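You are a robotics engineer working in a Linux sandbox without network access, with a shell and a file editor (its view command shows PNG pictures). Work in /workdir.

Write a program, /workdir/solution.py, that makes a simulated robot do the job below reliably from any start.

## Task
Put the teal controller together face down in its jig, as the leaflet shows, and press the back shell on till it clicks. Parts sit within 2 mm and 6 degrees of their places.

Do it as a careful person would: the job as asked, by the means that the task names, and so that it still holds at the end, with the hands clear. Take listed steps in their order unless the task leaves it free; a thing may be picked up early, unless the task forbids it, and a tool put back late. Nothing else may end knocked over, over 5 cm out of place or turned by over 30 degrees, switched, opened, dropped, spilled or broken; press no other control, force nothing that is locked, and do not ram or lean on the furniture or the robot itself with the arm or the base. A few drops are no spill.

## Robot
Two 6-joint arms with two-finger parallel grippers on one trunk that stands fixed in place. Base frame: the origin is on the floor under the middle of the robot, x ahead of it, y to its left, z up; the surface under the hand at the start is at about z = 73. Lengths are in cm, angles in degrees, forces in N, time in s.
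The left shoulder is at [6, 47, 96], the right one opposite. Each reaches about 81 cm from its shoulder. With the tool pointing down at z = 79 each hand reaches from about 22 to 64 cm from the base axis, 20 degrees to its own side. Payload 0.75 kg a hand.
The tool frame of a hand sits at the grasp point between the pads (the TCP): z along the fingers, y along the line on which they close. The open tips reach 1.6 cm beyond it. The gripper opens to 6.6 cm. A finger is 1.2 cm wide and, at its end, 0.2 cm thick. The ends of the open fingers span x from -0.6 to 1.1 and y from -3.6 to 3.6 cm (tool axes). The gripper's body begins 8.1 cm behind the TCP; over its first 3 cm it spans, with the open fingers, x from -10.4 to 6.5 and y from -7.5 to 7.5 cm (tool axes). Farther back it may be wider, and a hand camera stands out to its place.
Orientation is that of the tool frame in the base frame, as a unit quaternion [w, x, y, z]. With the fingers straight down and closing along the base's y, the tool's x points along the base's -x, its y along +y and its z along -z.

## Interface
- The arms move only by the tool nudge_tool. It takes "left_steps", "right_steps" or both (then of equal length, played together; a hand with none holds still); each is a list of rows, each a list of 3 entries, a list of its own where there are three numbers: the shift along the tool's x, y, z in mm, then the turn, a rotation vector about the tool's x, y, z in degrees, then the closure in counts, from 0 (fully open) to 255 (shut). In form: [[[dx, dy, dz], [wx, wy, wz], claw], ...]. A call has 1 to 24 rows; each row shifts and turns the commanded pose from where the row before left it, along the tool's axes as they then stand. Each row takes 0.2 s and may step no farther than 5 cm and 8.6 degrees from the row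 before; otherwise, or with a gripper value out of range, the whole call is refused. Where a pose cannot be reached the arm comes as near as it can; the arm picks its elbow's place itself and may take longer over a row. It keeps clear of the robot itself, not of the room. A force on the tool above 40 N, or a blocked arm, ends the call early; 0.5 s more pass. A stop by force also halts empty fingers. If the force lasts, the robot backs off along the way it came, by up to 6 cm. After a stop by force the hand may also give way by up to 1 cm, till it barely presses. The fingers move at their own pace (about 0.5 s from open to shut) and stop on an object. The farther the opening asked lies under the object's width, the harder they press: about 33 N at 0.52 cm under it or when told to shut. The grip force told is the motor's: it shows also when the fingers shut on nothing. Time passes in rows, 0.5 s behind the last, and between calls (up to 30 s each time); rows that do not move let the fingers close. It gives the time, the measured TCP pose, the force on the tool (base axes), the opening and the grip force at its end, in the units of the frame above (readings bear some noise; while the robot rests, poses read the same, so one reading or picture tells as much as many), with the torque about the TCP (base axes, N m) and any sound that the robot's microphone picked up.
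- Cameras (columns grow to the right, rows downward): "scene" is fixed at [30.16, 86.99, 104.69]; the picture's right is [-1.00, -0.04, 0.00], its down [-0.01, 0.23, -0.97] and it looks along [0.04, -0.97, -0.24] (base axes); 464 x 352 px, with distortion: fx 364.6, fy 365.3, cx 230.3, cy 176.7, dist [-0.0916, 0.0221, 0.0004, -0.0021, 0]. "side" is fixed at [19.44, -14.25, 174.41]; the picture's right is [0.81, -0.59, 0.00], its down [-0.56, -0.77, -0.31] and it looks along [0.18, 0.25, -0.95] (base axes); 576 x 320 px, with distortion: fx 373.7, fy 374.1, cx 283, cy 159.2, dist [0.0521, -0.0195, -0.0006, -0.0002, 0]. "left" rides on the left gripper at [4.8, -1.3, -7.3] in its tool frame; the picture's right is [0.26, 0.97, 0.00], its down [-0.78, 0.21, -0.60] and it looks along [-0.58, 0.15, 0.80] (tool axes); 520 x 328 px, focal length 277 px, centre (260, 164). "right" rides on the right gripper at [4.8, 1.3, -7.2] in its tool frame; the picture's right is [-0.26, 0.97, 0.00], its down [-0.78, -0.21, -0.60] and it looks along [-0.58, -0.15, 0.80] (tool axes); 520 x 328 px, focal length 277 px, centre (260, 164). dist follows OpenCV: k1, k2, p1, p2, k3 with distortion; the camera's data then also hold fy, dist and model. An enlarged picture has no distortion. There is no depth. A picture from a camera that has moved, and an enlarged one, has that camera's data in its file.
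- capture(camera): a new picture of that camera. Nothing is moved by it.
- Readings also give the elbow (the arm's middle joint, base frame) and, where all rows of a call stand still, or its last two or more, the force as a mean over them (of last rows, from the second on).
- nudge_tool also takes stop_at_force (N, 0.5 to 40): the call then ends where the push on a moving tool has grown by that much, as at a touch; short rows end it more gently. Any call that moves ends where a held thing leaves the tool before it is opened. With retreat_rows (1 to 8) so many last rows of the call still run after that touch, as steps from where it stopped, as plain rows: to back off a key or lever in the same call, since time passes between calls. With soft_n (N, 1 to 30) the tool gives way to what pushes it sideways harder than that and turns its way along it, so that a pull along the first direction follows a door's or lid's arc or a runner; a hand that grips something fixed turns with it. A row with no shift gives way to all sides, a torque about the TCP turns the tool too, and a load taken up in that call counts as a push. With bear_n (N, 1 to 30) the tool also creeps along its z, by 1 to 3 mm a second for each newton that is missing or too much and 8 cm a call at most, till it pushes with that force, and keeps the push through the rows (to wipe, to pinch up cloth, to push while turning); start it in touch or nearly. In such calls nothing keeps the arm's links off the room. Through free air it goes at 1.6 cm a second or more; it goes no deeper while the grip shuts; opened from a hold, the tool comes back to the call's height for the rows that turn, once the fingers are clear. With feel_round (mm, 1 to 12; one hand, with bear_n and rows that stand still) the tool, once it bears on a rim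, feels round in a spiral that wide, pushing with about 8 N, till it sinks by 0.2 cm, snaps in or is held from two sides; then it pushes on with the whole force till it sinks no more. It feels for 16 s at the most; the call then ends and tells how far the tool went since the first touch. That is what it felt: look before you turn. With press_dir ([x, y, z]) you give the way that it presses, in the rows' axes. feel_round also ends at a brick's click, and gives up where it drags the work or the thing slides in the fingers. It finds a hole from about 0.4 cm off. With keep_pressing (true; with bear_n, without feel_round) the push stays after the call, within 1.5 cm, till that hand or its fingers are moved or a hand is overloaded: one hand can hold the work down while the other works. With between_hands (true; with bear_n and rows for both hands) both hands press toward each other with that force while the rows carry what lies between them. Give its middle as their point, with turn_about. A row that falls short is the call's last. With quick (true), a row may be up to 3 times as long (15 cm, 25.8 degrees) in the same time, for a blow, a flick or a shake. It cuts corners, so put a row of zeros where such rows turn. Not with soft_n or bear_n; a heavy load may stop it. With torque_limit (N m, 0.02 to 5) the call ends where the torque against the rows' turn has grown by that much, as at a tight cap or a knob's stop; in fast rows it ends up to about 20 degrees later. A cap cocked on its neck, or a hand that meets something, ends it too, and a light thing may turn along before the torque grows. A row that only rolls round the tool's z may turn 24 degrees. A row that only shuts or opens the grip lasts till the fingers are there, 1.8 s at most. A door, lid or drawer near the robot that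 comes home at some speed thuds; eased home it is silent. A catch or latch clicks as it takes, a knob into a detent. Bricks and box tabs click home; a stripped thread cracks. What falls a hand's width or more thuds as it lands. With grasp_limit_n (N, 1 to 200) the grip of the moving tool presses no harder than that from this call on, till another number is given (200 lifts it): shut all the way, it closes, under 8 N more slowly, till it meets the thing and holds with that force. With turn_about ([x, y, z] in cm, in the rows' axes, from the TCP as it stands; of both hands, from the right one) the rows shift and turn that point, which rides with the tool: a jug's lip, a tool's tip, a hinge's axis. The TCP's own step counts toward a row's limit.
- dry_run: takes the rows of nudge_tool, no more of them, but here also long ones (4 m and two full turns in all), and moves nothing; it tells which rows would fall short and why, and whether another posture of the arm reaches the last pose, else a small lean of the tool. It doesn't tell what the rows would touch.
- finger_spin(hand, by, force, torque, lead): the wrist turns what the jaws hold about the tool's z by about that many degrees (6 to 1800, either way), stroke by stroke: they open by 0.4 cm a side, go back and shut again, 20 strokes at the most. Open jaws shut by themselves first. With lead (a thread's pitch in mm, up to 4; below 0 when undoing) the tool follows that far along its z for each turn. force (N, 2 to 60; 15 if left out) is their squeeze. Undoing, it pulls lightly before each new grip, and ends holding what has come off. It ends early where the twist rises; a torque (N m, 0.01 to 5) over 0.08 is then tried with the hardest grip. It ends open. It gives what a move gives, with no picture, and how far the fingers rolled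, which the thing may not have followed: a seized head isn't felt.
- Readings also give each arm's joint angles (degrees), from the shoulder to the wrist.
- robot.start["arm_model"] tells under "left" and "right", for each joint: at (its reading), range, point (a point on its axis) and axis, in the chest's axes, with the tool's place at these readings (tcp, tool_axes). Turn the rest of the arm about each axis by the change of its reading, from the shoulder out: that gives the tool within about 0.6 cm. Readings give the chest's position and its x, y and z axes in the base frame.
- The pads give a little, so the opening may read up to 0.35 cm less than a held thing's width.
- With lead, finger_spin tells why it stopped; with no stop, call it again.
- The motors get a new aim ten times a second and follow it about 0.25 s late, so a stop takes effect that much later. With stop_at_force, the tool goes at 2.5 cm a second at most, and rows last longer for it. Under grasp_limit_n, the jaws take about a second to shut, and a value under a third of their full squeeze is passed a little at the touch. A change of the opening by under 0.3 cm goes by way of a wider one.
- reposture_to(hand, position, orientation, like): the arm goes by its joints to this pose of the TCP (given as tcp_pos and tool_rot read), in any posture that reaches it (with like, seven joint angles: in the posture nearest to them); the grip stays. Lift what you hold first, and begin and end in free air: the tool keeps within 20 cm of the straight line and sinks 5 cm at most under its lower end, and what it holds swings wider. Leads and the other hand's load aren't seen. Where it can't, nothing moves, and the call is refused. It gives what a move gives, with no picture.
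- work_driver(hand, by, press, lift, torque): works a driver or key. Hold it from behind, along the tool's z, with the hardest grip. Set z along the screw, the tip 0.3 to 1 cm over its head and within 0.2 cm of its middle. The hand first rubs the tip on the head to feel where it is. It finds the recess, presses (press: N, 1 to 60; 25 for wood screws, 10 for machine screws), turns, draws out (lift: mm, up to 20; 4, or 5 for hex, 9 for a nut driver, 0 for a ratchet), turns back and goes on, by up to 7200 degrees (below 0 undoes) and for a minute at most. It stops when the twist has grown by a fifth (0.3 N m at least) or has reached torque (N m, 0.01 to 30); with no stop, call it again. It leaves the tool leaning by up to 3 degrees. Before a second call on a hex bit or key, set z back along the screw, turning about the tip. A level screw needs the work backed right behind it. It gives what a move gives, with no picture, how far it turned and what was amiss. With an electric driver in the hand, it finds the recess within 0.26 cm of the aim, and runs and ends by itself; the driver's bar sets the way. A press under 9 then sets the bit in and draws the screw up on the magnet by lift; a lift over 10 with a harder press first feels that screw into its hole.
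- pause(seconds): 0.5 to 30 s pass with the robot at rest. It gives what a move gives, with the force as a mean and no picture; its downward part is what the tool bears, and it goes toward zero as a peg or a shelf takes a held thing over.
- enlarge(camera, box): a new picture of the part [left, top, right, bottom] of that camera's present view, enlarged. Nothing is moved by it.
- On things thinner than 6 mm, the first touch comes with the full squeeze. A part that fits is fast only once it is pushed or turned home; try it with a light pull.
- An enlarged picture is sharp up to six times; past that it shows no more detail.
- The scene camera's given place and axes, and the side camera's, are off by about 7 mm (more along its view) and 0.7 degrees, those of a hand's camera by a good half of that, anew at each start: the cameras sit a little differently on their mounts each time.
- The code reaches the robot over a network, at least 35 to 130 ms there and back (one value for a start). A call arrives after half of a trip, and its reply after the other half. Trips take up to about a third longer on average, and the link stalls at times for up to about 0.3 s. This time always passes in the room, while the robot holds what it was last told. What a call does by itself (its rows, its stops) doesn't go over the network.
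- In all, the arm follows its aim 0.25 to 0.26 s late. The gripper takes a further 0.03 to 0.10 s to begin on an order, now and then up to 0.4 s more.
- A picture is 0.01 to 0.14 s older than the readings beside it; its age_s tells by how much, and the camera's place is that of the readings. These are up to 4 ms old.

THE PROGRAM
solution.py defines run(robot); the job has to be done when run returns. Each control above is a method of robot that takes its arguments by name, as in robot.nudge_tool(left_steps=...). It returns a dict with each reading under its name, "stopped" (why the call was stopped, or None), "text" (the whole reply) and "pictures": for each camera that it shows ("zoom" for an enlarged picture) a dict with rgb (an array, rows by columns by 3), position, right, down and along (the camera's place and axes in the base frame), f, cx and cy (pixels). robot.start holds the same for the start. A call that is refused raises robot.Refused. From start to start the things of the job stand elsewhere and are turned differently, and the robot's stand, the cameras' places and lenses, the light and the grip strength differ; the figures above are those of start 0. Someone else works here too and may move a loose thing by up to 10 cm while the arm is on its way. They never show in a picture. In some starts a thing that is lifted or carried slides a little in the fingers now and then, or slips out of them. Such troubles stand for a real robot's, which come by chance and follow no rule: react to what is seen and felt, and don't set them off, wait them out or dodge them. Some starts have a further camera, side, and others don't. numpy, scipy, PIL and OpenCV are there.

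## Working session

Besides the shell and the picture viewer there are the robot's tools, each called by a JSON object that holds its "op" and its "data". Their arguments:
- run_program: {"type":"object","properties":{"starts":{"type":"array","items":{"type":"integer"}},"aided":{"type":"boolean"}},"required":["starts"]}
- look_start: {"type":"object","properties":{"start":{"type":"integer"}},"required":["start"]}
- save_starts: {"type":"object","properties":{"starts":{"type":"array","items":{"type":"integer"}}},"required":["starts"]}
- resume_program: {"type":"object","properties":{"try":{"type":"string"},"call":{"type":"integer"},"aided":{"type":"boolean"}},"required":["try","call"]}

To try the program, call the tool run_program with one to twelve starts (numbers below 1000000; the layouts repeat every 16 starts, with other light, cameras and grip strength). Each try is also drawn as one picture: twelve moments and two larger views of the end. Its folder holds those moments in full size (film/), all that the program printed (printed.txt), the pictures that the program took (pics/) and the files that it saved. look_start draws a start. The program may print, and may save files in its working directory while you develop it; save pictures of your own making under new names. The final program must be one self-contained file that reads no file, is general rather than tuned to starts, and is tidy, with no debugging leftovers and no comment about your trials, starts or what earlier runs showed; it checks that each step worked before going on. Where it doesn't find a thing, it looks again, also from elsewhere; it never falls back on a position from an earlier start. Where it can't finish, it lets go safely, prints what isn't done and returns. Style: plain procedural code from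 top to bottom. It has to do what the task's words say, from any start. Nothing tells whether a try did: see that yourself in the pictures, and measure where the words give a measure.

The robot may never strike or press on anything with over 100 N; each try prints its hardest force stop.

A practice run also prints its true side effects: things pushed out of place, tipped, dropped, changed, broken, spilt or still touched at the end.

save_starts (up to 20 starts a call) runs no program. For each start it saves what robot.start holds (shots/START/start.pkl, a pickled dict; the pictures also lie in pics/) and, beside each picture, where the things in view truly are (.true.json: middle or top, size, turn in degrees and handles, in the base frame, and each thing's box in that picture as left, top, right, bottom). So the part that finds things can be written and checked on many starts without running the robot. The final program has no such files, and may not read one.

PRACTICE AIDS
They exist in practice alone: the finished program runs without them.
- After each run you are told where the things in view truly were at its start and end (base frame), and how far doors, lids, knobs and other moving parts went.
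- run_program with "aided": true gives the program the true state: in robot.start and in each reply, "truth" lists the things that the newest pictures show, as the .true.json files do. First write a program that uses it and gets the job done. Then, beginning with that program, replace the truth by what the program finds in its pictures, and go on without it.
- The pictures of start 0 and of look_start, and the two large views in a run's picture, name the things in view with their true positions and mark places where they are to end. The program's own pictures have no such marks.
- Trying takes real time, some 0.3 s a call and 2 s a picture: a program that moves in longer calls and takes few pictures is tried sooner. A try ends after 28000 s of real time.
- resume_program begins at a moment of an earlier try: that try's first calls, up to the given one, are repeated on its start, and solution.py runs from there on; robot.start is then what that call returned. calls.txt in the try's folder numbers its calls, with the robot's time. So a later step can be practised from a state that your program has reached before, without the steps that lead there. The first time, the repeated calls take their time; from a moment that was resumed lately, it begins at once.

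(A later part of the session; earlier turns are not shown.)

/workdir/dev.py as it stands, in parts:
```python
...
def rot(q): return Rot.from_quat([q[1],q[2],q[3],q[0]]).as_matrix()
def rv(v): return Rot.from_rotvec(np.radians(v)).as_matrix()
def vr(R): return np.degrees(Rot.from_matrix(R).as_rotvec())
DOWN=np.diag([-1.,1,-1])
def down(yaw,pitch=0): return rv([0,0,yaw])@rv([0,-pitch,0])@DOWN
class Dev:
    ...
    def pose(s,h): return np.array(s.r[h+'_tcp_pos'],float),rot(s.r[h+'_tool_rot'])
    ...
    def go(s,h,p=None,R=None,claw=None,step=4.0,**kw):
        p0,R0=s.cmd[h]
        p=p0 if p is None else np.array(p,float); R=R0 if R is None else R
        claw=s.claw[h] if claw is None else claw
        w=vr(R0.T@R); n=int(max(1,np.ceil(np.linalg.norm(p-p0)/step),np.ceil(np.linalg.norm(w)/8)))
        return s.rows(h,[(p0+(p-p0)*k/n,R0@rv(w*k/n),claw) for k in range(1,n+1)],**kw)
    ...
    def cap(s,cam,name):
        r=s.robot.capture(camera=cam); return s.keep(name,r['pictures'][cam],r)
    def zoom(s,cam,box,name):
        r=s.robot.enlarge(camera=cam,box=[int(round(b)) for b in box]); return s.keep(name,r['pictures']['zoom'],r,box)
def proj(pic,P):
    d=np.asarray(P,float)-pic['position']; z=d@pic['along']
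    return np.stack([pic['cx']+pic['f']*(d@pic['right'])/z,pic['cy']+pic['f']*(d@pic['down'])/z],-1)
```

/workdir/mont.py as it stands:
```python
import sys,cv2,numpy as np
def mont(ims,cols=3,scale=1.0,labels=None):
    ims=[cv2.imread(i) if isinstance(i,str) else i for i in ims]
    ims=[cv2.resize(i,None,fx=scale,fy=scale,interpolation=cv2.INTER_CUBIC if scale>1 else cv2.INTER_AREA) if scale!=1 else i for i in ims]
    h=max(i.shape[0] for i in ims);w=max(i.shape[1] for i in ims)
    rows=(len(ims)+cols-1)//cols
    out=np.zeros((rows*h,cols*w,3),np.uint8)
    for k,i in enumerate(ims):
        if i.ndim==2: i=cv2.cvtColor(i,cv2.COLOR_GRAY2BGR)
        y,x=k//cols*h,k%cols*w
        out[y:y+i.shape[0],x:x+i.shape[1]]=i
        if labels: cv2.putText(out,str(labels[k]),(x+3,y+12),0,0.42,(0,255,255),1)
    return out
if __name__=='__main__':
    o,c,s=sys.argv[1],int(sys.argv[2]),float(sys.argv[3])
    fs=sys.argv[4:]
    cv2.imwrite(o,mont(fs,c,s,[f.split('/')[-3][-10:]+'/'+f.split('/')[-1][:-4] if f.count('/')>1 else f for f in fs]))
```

View /workdir/v/a.png

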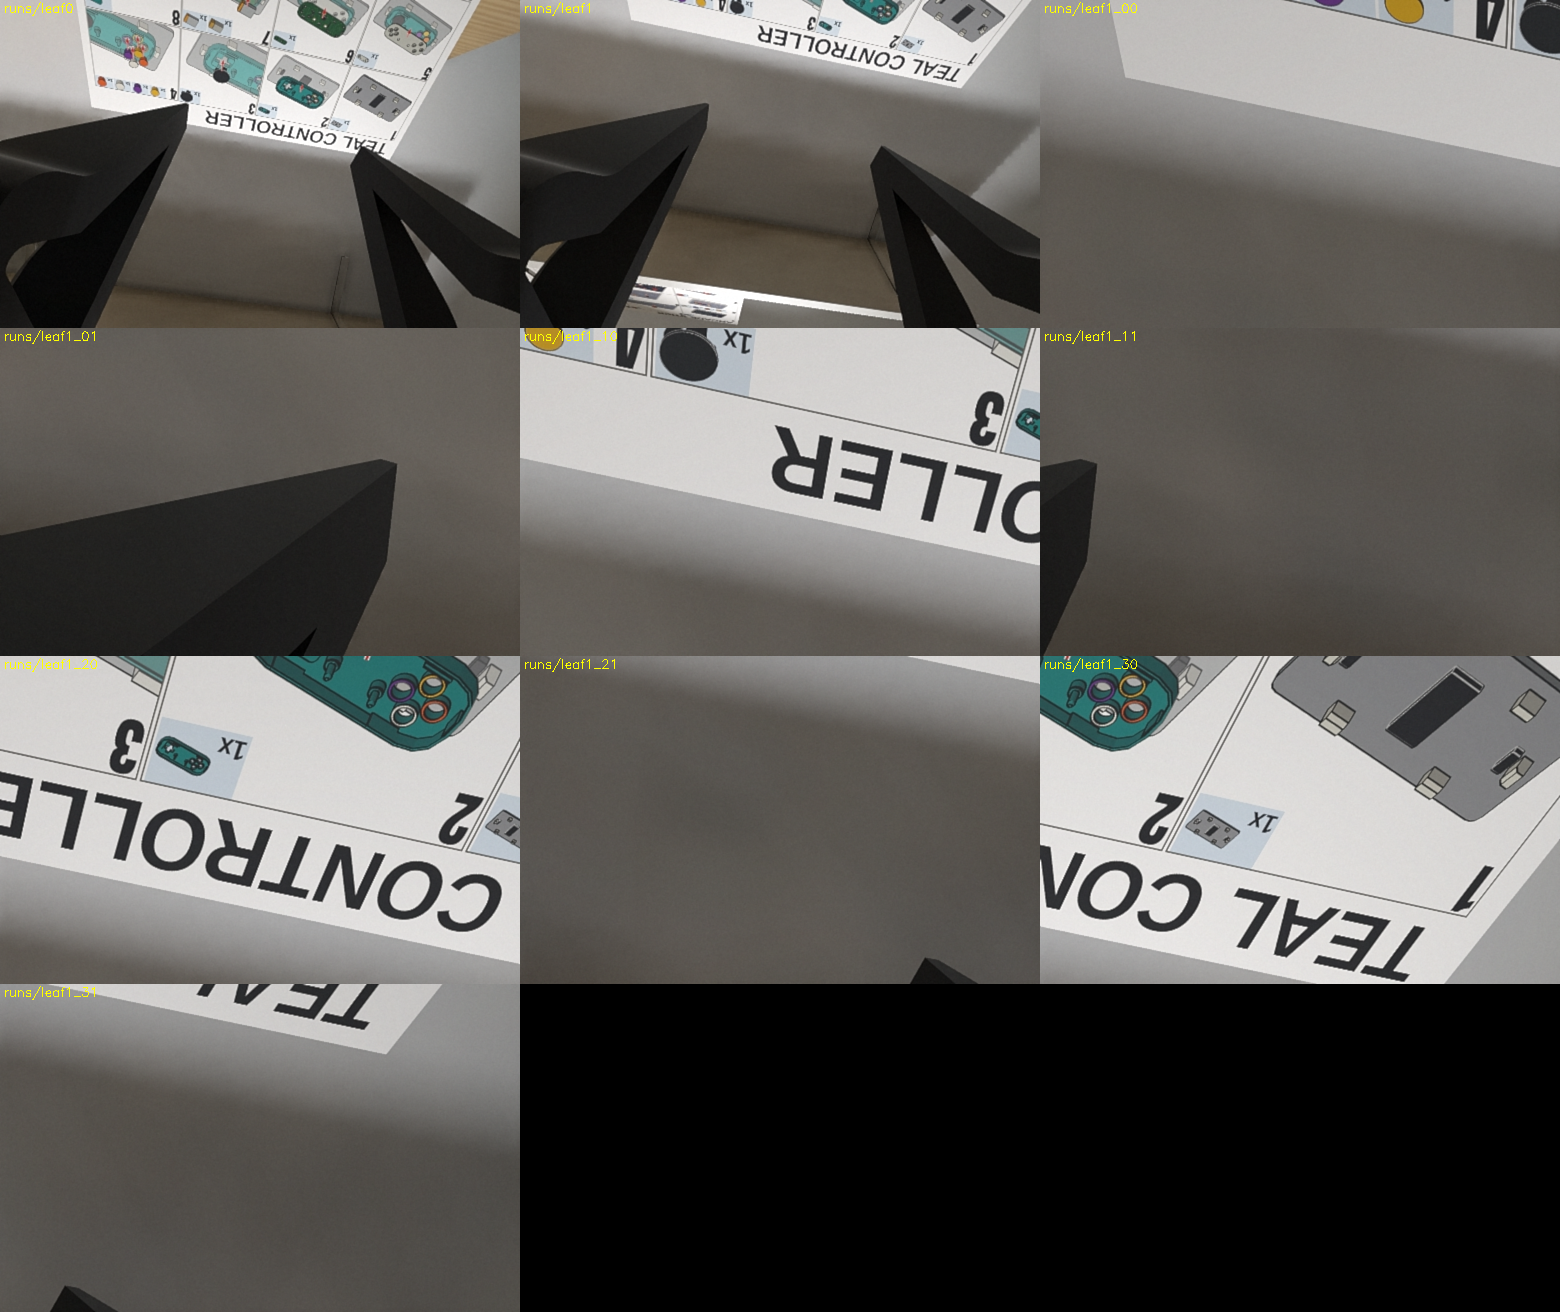

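View /workdir/v/b.png

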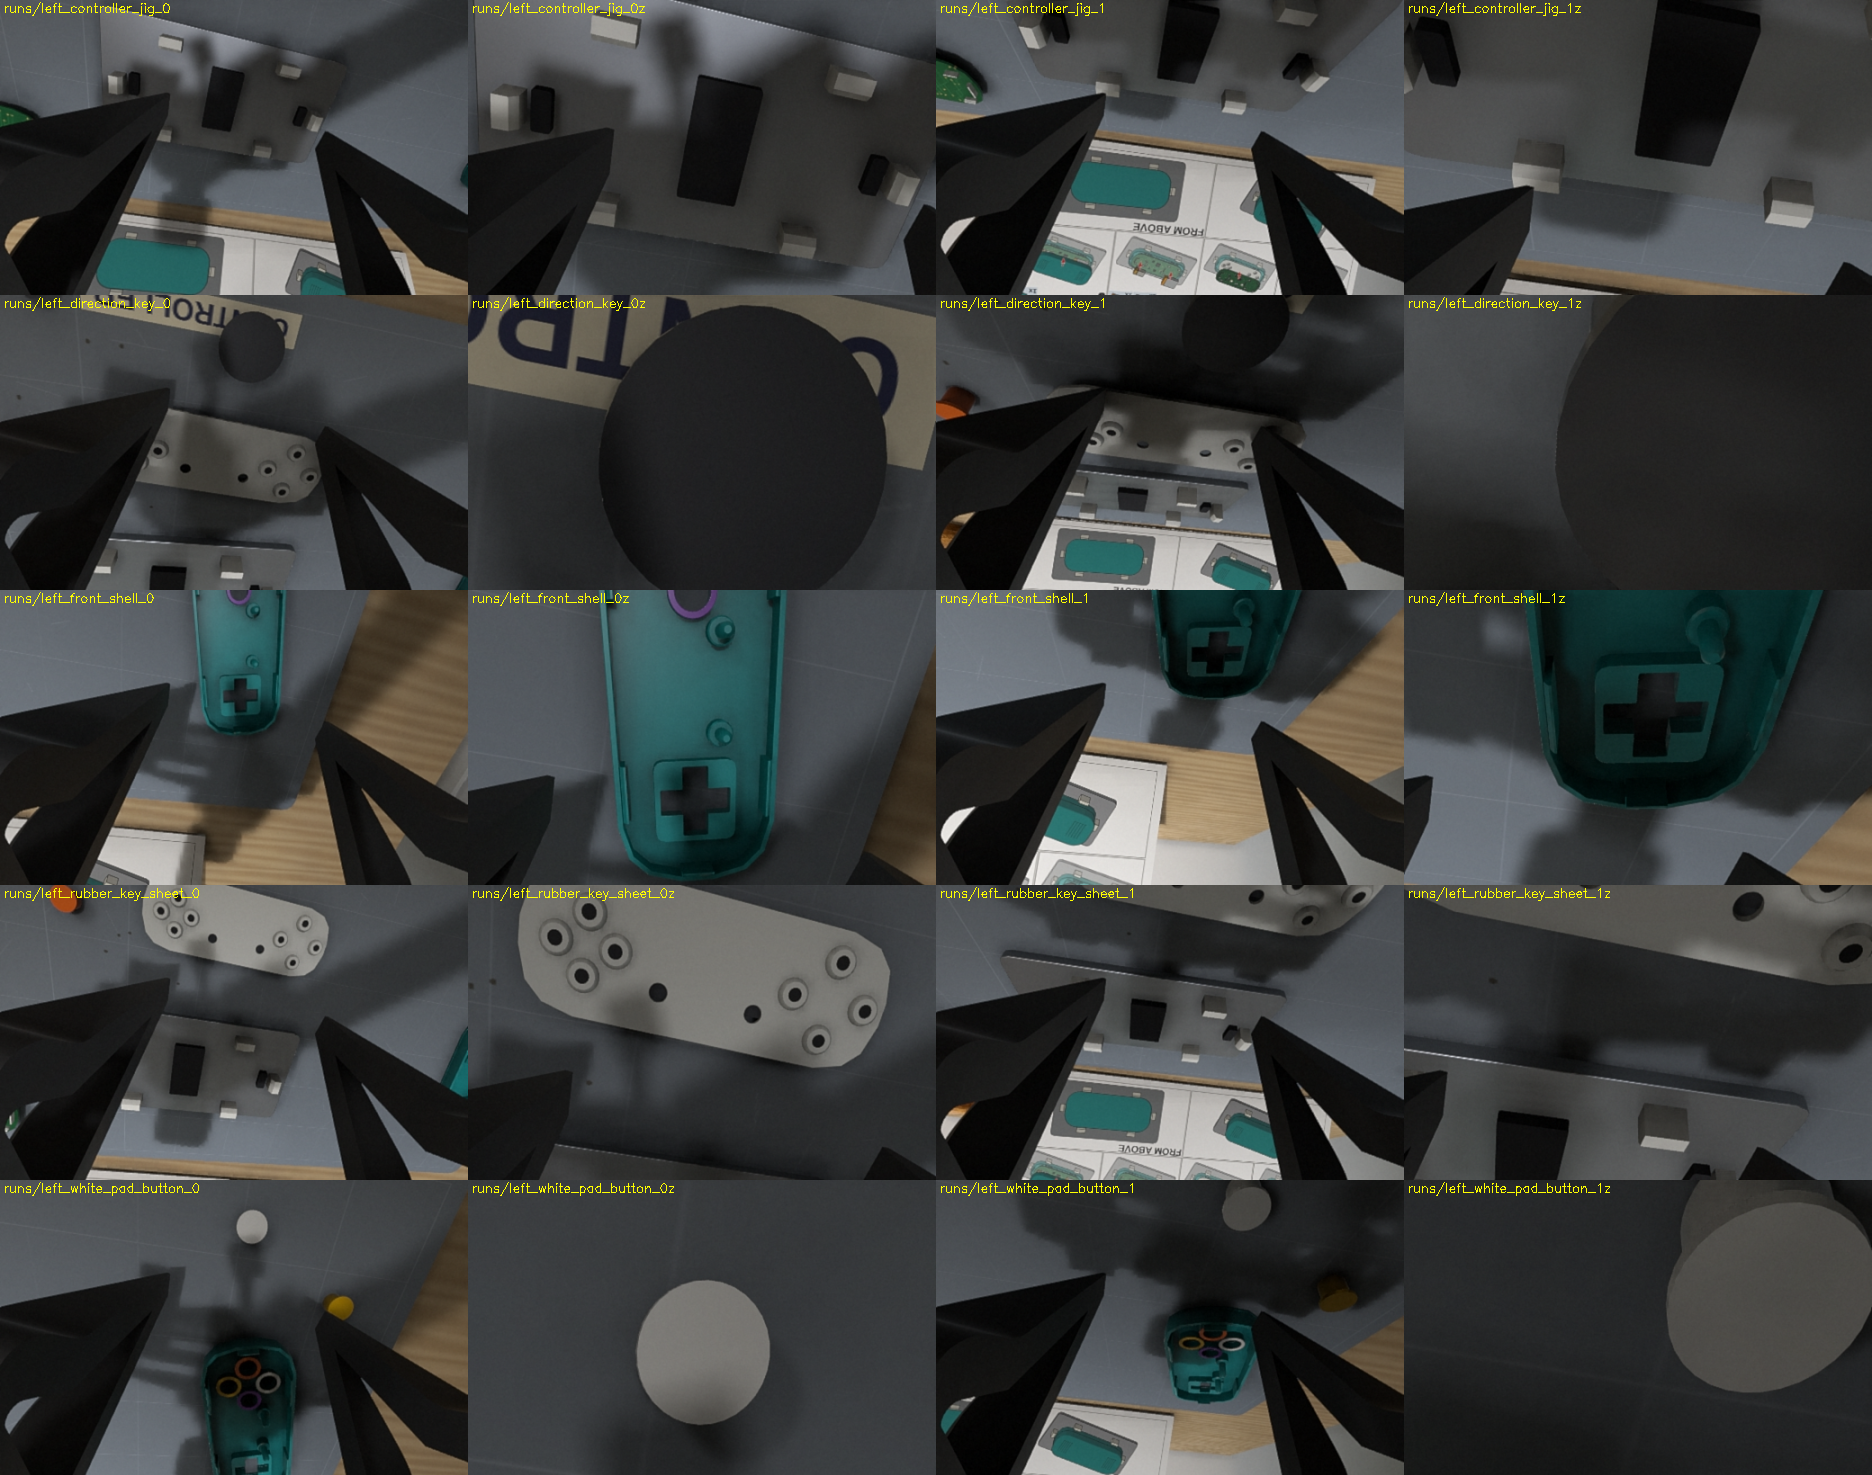

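View /workdir/v/c.png

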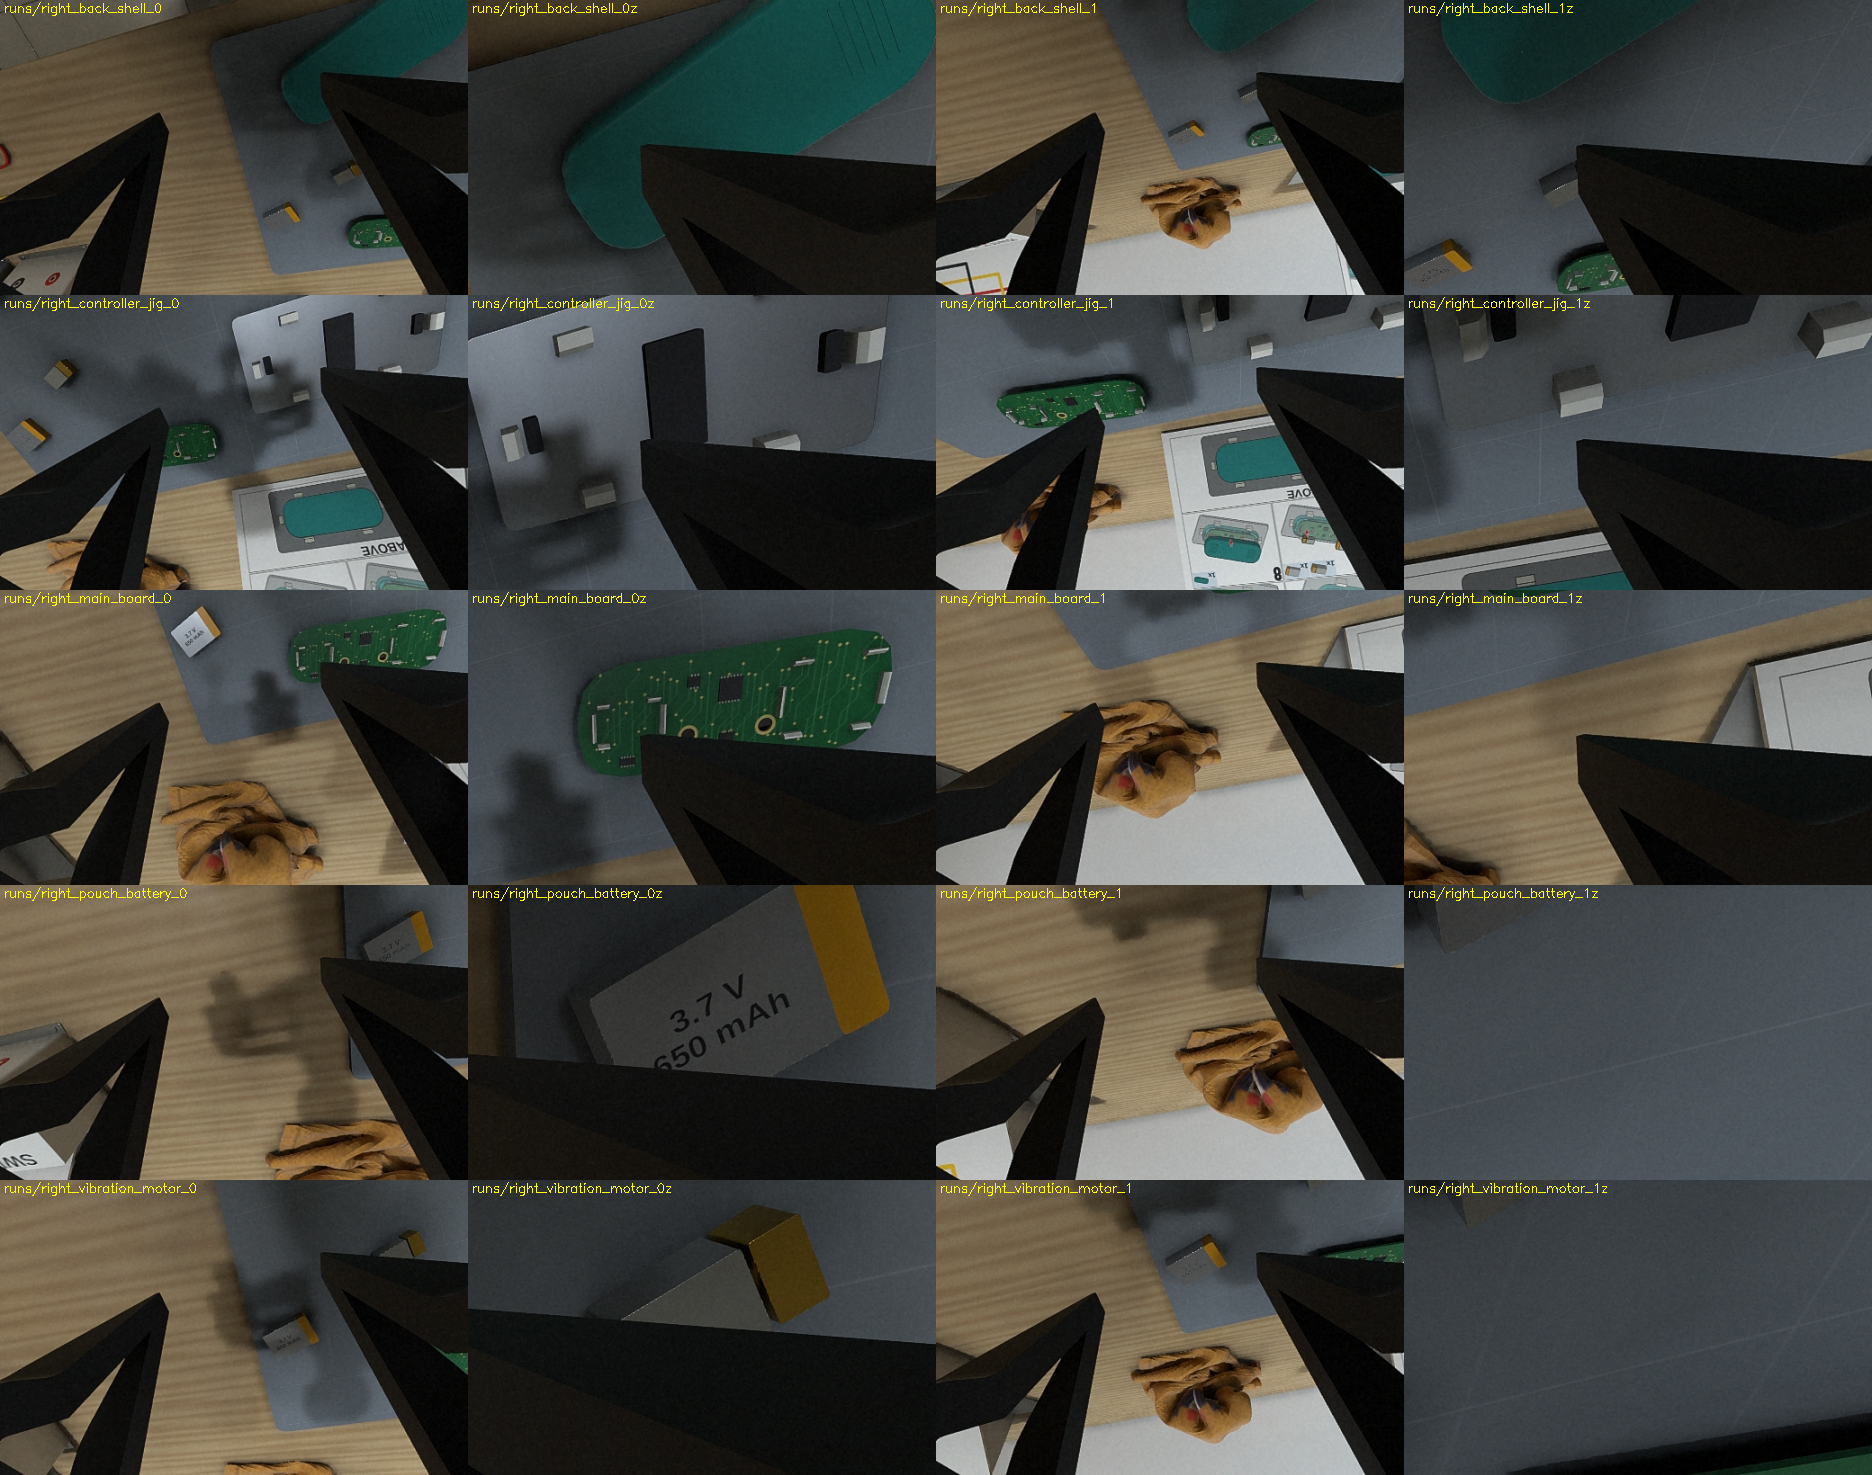

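```bash
cd /workdir; d=runs/004_start0; ls -la --time-style=full-iso $d/solution.py $d/leaf0.png $d/right_back_shell_1z.png $d/film.png | cut -c30-; python3 - <<'EOF'
import pickle,glob,os,numpy as np
from dev import *
for f in sorted(glob.glob('runs/004_start0/*_[01].pkl'),key=os.path.getmtime):
    p=pickle.load(open(f,'rb')); h=p['name'].split('_')[0]; r=p['read']
    print(p['name'],r[h+'_tcp_pos'],np.round(vr(rot(r[h+'_tool_rot'])@DOWN.T),1),r[h+'_joint angles'],[k for k in r if 'short' in k], r.get(h+' hand would fall short'))
print(r.keys())
for s in range(16):
    st=pickle.load(open(f'shots/{s}/start.pkl','rb'))
    m=st['arm_model']['left']; P=np.array(m['point'])
    p=st['pictures']['left'];R=rot(st['left_tool_rot'])
    print(s,P[1],np.round(np.linalg.norm(P[3]-P[1]),2),np.round(np.linalg.norm(P[5]-P[3]),2),np.round(np.linalg.norm(P[5]-m['tcp']),2),np.round(np.array(m['tcp'])+[0,0,96]-st['left_tcp_pos'],2),np.round(R.T@(p['position']-st['left_tcp_pos']),2),np.round(R.T@p['along'],3), np.round(R.T@p['right'],3))
EOF
```

```text
684 1970-01-01 00:00:00.000000000 +0000 runs/004_start0/film.png
689 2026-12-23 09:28:57.068013022 +0000 runs/004_start0/leaf0.png
490 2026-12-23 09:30:07.831995524 +0000 runs/004_start0/right_back_shell_1z.png
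275 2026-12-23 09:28:52.617516809 +0000 runs/004_start0/solution.py
left_front_shell_0 [47.61, 31.37, 83.98] [-0.5 14.9  0.6] [18.3, 36.0, 0.0, 80.7, 5.3, 77.4, 17.0] [] None
left_front_shell_1 [48.22, 31.76, 79.77] [  0.1 -19.    0.6] [23.2, 25.5, 0.0, 111.2, -16.8, 26.8, 37.6] [] None
left_white_pad_button_0 [34.94, 29.09, 78.72] [-0.2 14.5 -0.1] [27.7, 25.7, 0.0, 112.5, 8.5, 54.8, 21.8] [] None
left_white_pad_button_1 [35.46, 29.25, 76.98] [  0.3 -19.7   1.3] [38.2, 18.7, 0.0, 134.1, -47.1, 17.0, 83.5] [] None
left_direction_key_0 [32.96, 6.75, 78.36] [ 0.2 14.6  0.1] [51.6, 45.4, 0.0, 74.8, 12.0, 69.6, 46.4] [] None
left_direction_key_1 [33.8, 6.89, 76.28] [  1.3 -19.5   0.1] [62.4, 39.4, 0.0, 93.1, -26.6, 42.6, 81.5] [] None
left_rubber_key_sheet_0 [38.72, 6.23, 83.98] [ 0.3 14.6  0.2] [47.3, 49.4, 0.0, 55.4, 10.6, 85.6, 45.7] [] None
left_rubber_key_sheet_1 [39.38, 6.22, 79.66] [  1.  -19.1   0.1] [56.9, 40.5, 0.0, 82.7, -22.0, 49.2, 70.4] [] None
left_controller_jig_0 [44.95, 4.65, 85.14] [0.  9.3 0.3] [45.1, 66.5, 0.0, 19.0, 6.8, 101.1, 46.2] [] None
left_controller_jig_1 [45.92, 4.9, 80.84] [  1.3 -24.1   0.2] [53.2, 47.2, 0.0, 68.4, -25.1, 53.3, 66.7] [] None
right_controller_jig_0 [44.84, -6.05, 88.46] [-0.2 11.5  0.1] [43.7, 64.3, 0.0, 17.2, 8.2, 106.8, 45.4] [] None
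right_controller_jig_1 [45.72, -6.31, 84.1] [ -1.5 -22.    0.3] [51.9, 42.3, 0.0, 70.4, -21.8, 56.4, 61.9] [] None
right_main_board_0 [50.23, -25.6, 89.33] [ 0.2 11.1 -0.6] [23.9, 38.6, 0.0, 64.4, 4.8, 87.1, 23.8] [] None
right_main_board_1 [51.37, -25.36, 85.5] [ -0.1 -22.3  -0.1] [29.8, 25.9, 0.0, 97.3, -17.8, 38.6, 42.1] [] None
right_pouch_battery_0 [46.08, -38.99, 83.63] [ 0.7 10.6  0. ] [10.1, 28.0, 0.0, 95.2, 2.7, 67.2, 8.8] [] None
right_pouch_battery_1 [46.67, -38.97, 81.66] [  0.3 -22.5  -0.6] [13.6, 17.0, 0.0, 122.5, -15.2, 19.1, 27.5] [] None
right_vibration_motor_0 [40.61, -31.46, 83.11] [ 0.2 10.9  0.2] [21.9, 24.0, 0.0, 103.6, 4.8, 62.7, 19.1] [] None
right_vibration_motor_1 [41.88, -31.46, 81.52] [  0.  -22.8  -0.7] [29.0, 15.0, 0.0, 126.6, -31.7, 21.2, 57.7] [] None
right_back_shell_0 [29.18, -29.77, 88.01] [ 0.8 10.3  0.1] [32.3, 3.3, 0.0, 123.5, 7.0, 61.8, 28.4] [] None
right_back_shell_1 [30.21, -29.58, 84.77] [  0.  -23.7  -0.7] [47.1, -2.3, 0.0, 142.8, -38.0, 28.4, 79.8] [] None
dict_keys(['stopped', 'time_s', 'left_tcp_pos', 'left_tool_rot', 'left_ft_force', 'left_wrist_torque', 'left_opening', 'left_finger_force', 'left_joint angles', 'left_elbow', 'right_tcp_pos', 'right_tool_rot', 'right_ft_force', 'right_wrist_torque', 'right_opening', 'right_finger_force', 'right_joint angles', 'right_elbow', "right joints allow a turn about the tool's z of", 'chest position', 'chest axes'])
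0 [ 6. 47.  0.] 30.58 30.0 19.98 [-0.01 -0.01 -0.01] [ 5.   -1.36 -7.25] [-0.576  0.153  0.803] [ 0.257  0.966 -0.   ]
1 [ 6. 47.  0.] 30.58 29.99 19.98 [0.   0.   0.01] [ 4.94 -1.4  -7.23] [-0.578  0.153  0.802] [ 0.256  0.967 -0.   ]
2 [ 6. 47.  0.] 30.58 30.0 19.97 [0.   0.   0.01] [ 4.84 -1.45 -7.24] [-0.575  0.153  0.804] [ 0.256  0.967 -0.001]
3 [ 6. 47.  0.] 30.58 29.99 19.97 [-0.01  0.01  0.  ] [ 4.97 -1.2  -7.23] [-0.576  0.155  0.803] [ 0.256  0.967 -0.003]
4 [ 6. 47.  0.] 30.59 30.0 19.97 [ 0.   -0.02 -0.01] [ 4.91 -1.13 -7.25] [-0.576  0.152  0.803] [ 0.254  0.967 -0.   ]
5 [ 6. 47.  0.] 30.59 30.0 19.97 [-0.01 -0.01 -0.01] [ 4.71 -1.21 -7.22] [-0.577  0.155  0.802] [ 0.257  0.966 -0.001]
6 [ 6. 47.  0.] 30.58 30.0 19.97 [ 0.03 -0.01  0.01] [ 4.94 -1.28 -7.25] [-0.577  0.153  0.802] [ 0.257  0.967 -0.   ]
7 [ 6. 47.  0.] 30.58 30.0 19.97 [-0.01  0.    0.03] [ 4.77 -1.47 -7.24] [-0.578  0.154  0.801] [0.258 0.966 0.001]
8 [ 6. 47.  0.] 30.59 30.0 19.97 [-0.01 -0.01  0.  ] [ 4.75 -1.2  -7.22] [-0.576  0.154  0.803] [ 0.257  0.967 -0.001]
9 [ 6. 47.  0.] 30.59 30.0 19.98 [0.01 0.   0.  ] [ 4.69 -1.2  -7.25] [-0.577  0.155  0.802] [ 0.258  0.966 -0.001]
10 [ 6. 47.  0.] 30.58 30.0 19.98 [ 0.   -0.02  0.  ] [ 4.68 -1.22 -7.24] [-0.575  0.152  0.804] [0.256 0.967 0.001]
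11 [ 6. 47.  0.] 30.59 30.0 19.97 [-0.01  0.    0.01] [ 4.66 -1.36 -7.26] [-0.576  0.155  0.802] [ 0.257  0.966 -0.002]
12 [ 6. 47.  0.] 30.58 30.0 19.97 [0. 0. 0.] [ 4.9  -1.39 -7.24] [-0.577  0.152  0.803] [0.255 0.967 0.   ]
13 [ 6. 47.  0.] 30.59 30.0 19.97 [ 0.01 -0.01 -0.01] [ 4.68 -1.23 -7.21] [-0.578  0.152  0.802] [0.255 0.967 0.001]
14 [ 6. 47.  0.] 30.59 30.0 19.97 [0. 0. 0.] [ 4.99 -1.25 -7.23] [-0.576  0.152  0.803] [0.255 0.967 0.001]
15 [ 6. 47.  0.] 30.58 30.01 19.98 [-0.04  0.01 -0.02] [ 4.72 -1.18 -7.19] [-0.575  0.151  0.804] [0.257 0.967 0.002]
```

```bash
cd /workdir; cat >> dev.py <<'EOF'
SH={'left':np.array([6,47,96.]),'right':np.array([6,-47,96.])}
SG={'left':np.array([-1,1,1,-1,1,-1.]),'right':np.ones(6)}
LO=np.array([-175,-104,2,-175,-105,-175.]); HI=np.array([175,70,178,175,126,175.])
TOOL=np.array([[0,0,1.],[0,1,0],[-1,0,0]])
def fk(h,q):
    a=SG[h]*q
    R=rv([0,0,a[0]])@rv([0,a[1],0]); p=SH[h]+R@[5.955,0,30]
    R=R@rv([0,a[2]-90,0]); p=p+R@[30,0,0]
    R=R@rv([a[3],0,0])@rv([0,a[4],0])@rv([a[5],0,0])
    return p+R@[19.975,0,0],R@TOOL
def ik(h,p,R):
    w=p-19.975*R[:,2]-SH[h]; a1=np.degrees(np.arctan2(w[1],w[0])); r=np.hypot(w[0],w[1]); d=np.linalg.norm(w)
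    L=np.hypot(5.955,30)
    if d>L+30: return None
    el=np.degrees(np.arctan2(w[2],r)); A=np.degrees(np.arccos((L*L+d*d-900)/(2*L*d))); B=np.degrees(np.arccos((900+d*d-L*L)/(60*d)))
    q2=90-(el+A)-np.degrees(np.arctan2(5.955,30)); q3=90-q2-(el-B)
    M=(rv([0,0,a1])@rv([0,q2+q3-90,0])).T@R@TOOL.T
    e=Rot.from_matrix(M).as_euler('XYX',degrees=True)
    return SG[h]*np.array([a1,q2,q3,*e])
def joints(r,h): return np.delete(np.array(r[h+'_joint angles']),2)
def cam_aim(h,target,dist,yaw,pitch):
    R=down(yaw,pitch); s=-1 if h=='left' else 1
    c=np.array([4.8,1.3*s,-7.25]); v=np.array([-.36,-.1*s,.93])
    return np.asarray(target,float)-R@(c+v*dist),R
EOF
python3 - <<'EOF'
import pickle,glob,os,numpy as np
from dev import *
for f in sorted(glob.glob('runs/004_start0/*_[01].pkl'),key=os.path.getmtime)[::3]:
    p=pickle.load(open(f,'rb')); h=p['name'].split('_')[0]; r=p['read']
    q=joints(r,h); P,R=fk(h,q); print(np.round(P-r[h+'_tcp_pos'],2),np.round(vr(R@rot(r[h+'_tool_rot']).T),2),np.round(ik(h,np.array(r[h+'_tcp_pos']),rot(r[h+'_tool_rot']))-q,2))
EOF
cat > solution.py <<'EOF'
import sys; sys.path.insert(0,'/workdir')
from dev import *
def ok(h,p,R):
    q=ik(h,p,R); return q is not None and (q>LO+3).all() and (q<HI-3).all() and q[4]>8
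def run(robot):
    D=Dev(robot); T=D.T
    D.go('right',[30,-35,103])
    D.go('left',[48,10,99],down(0,22))
    p=D.cap('left','leaf0')
    D.go('left',[50,8,97],down(0,20))
    p=D.cap('left','leaf1')
    L=np.array(T['controller leaflet']['centre']); a=rv([0,0,-3])
    for row,(dx,dz) in enumerate([(4.3,5.8),(-0.8,-1.2)]):
      for col in range(4):
        c=L+a@[dx,15.2-10.1*col,dz]
        P,R=cam_aim('left',c,20,-10,38)
        if not ok('left',P,R): print('no',row,col); P,R=cam_aim('left',c,27,-35,40)
        D.go('left',P,R)
        p=D.cap('left',f'x'); u=proj(p,c); w=230
        x0=np.clip(u[0]-w/2,0,520-w); y0=np.clip(u[1]-w*.315,0,328-w*.63)
        D.zoom('left',[x0,y0,x0+w,y0+w*.63],f'panel_{row}{col}')
    # gripper from the scene camera
    for k,(yaw,claw) in enumerate([(0,0),(90,0),(90,255),(0,255)]):
        D.go('left',[30,42,100],down(yaw),claw); D.go('left'); 
        p=D.cap('scene',f'grip{k}'); D.cap('left',f'fing{k}')
        u=proj(p,D.pose('left')[0]+[0,0,0]); 
        D.zoom('scene',[u[0]-45,u[1]-48,u[0]+45,u[1]+20],f'gripz{k}')
EOF
```

```text
[ 0.   -0.03  0.01] [-0.05  0.01 -0.07] [-0.02 -0.01  0.04 -0.03 -0.03  0.07]
[ 0.04 -0.02  0.04] [-0.09  0.01 -0.13] [ 0.09  0.06  0.03 -0.3   0.09  0.49]
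[-0.05 -0.03  0.04] [-0.03  0.14 -0.05] [-0.02 -0.02  0.09 -0.12 -0.15  0.03]
[ 0.03  0.04 -0.03] [0.03 0.08 0.07] [ 0.06 -0.06  0.08 -0.09 -0.09  0.06]
[-0.    0.02  0.05] [0.04 0.02 0.  ] [-0.01  0.01  0.08 -0.05 -0.1  -0.  ]
[-0.02  0.04  0.03] [-0.02 -0.05  0.12] [-0.06  0.06 -0.05  0.05  0.04  0.01]
[ 0.   -0.03 -0.02] [-0.04  0.07  0.01] [ 0.06 -0.05  0.01  0.01 -0.05  0.06]
```

{"op": "run_program", "data": {"starts": [0], "aided": true}}

```text
start 0: the program ran to its end; ended at 33 s after 49 calls; force stops 0; side effects: none; picture: runs/005_start0/film.png
truly, at the start (base frame, cm): controller jig middle [47.0, 4.0, 74.5], turned -90.0 degrees; front shell middle [44.4, 31.7, 74.5], turned 12.0 degrees; orange pad button middle [35.9, -4.3, 74.2], turned -67.0 degrees; white pad button middle [31.4, 29.3, 74.2], turned 97.0 degrees; purple pad button middle [28.7, -2.8, 74.2], turned 150.0 degrees; yellow pad button middle [34.7, 34.8, 74.2], turned -3.0 degrees; direction key middle [29.8, 6.6, 74.2], turned 160.0 degrees; rubber key sheet middle [35.5, 6.0, 74.7], turned -94.0 degrees; main board middle [52.5, -15.5, 74.8], turned -97.0 degrees; pouch battery middle [47.5, -29.1, 74.0], turned 110.0 degrees; vibration motor middle [42.6, -21.5, 74.1], turned 112.0 degrees; back shell middle [31.0, -19.7, 74.5], turned -66.0 degrees; project mat middle [43.0, 4.0, 73.7], turned -90.0 degrees; controller leaflet middle [71.7, 10.6, 86.3], turned -93.0 degrees
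truly, at the end (base frame, cm): controller jig middle [47.0, 4.0, 74.5], turned -90.0 degrees; front shell middle [44.4, 31.7, 74.5], turned 12.0 degrees; white pad button middle [31.4, 29.3, 74.2], turned 97.0 degrees; purple pad button middle [28.7, -2.8, 74.2], turned 150.0 degrees; yellow pad button middle [34.7, 34.8, 74.2], turned -3.0 degrees; direction key middle [29.8, 6.6, 74.2], turned 160.0 degrees; rubber key sheet middle [35.5, 6.0, 74.7], turned -94.0 degrees; main board middle [52.5, -15.5, 74.8], turned -97.0 degrees; pouch battery middle [47.5, -29.1, 74.0], turned 110.0 degrees; vibration motor middle [42.6, -21.5, 74.1], turned 112.0 degrees; back shell middle [31.0, -19.7, 74.5], turned -66.0 degrees
no 0 2
no 0 3
no 1 3
```

```bash
cd /workdir; d=$(ls -d runs/* | tail -1); cat $d/printed.txt | cut -c1-900; python3 - <<EOF
from mont import *
import glob
cv2.imwrite('v/a.png',mont([cv2.imread(f)[::-1,::-1] for f in sorted(glob.glob('$d/panel*.png'))],3,1.2))
EOF
python3 mont.py v/b.png 4 0.9 $d/grip*.png $d/fing*.png
```

```text
no 0 2
no 0 3
no 1 3
```

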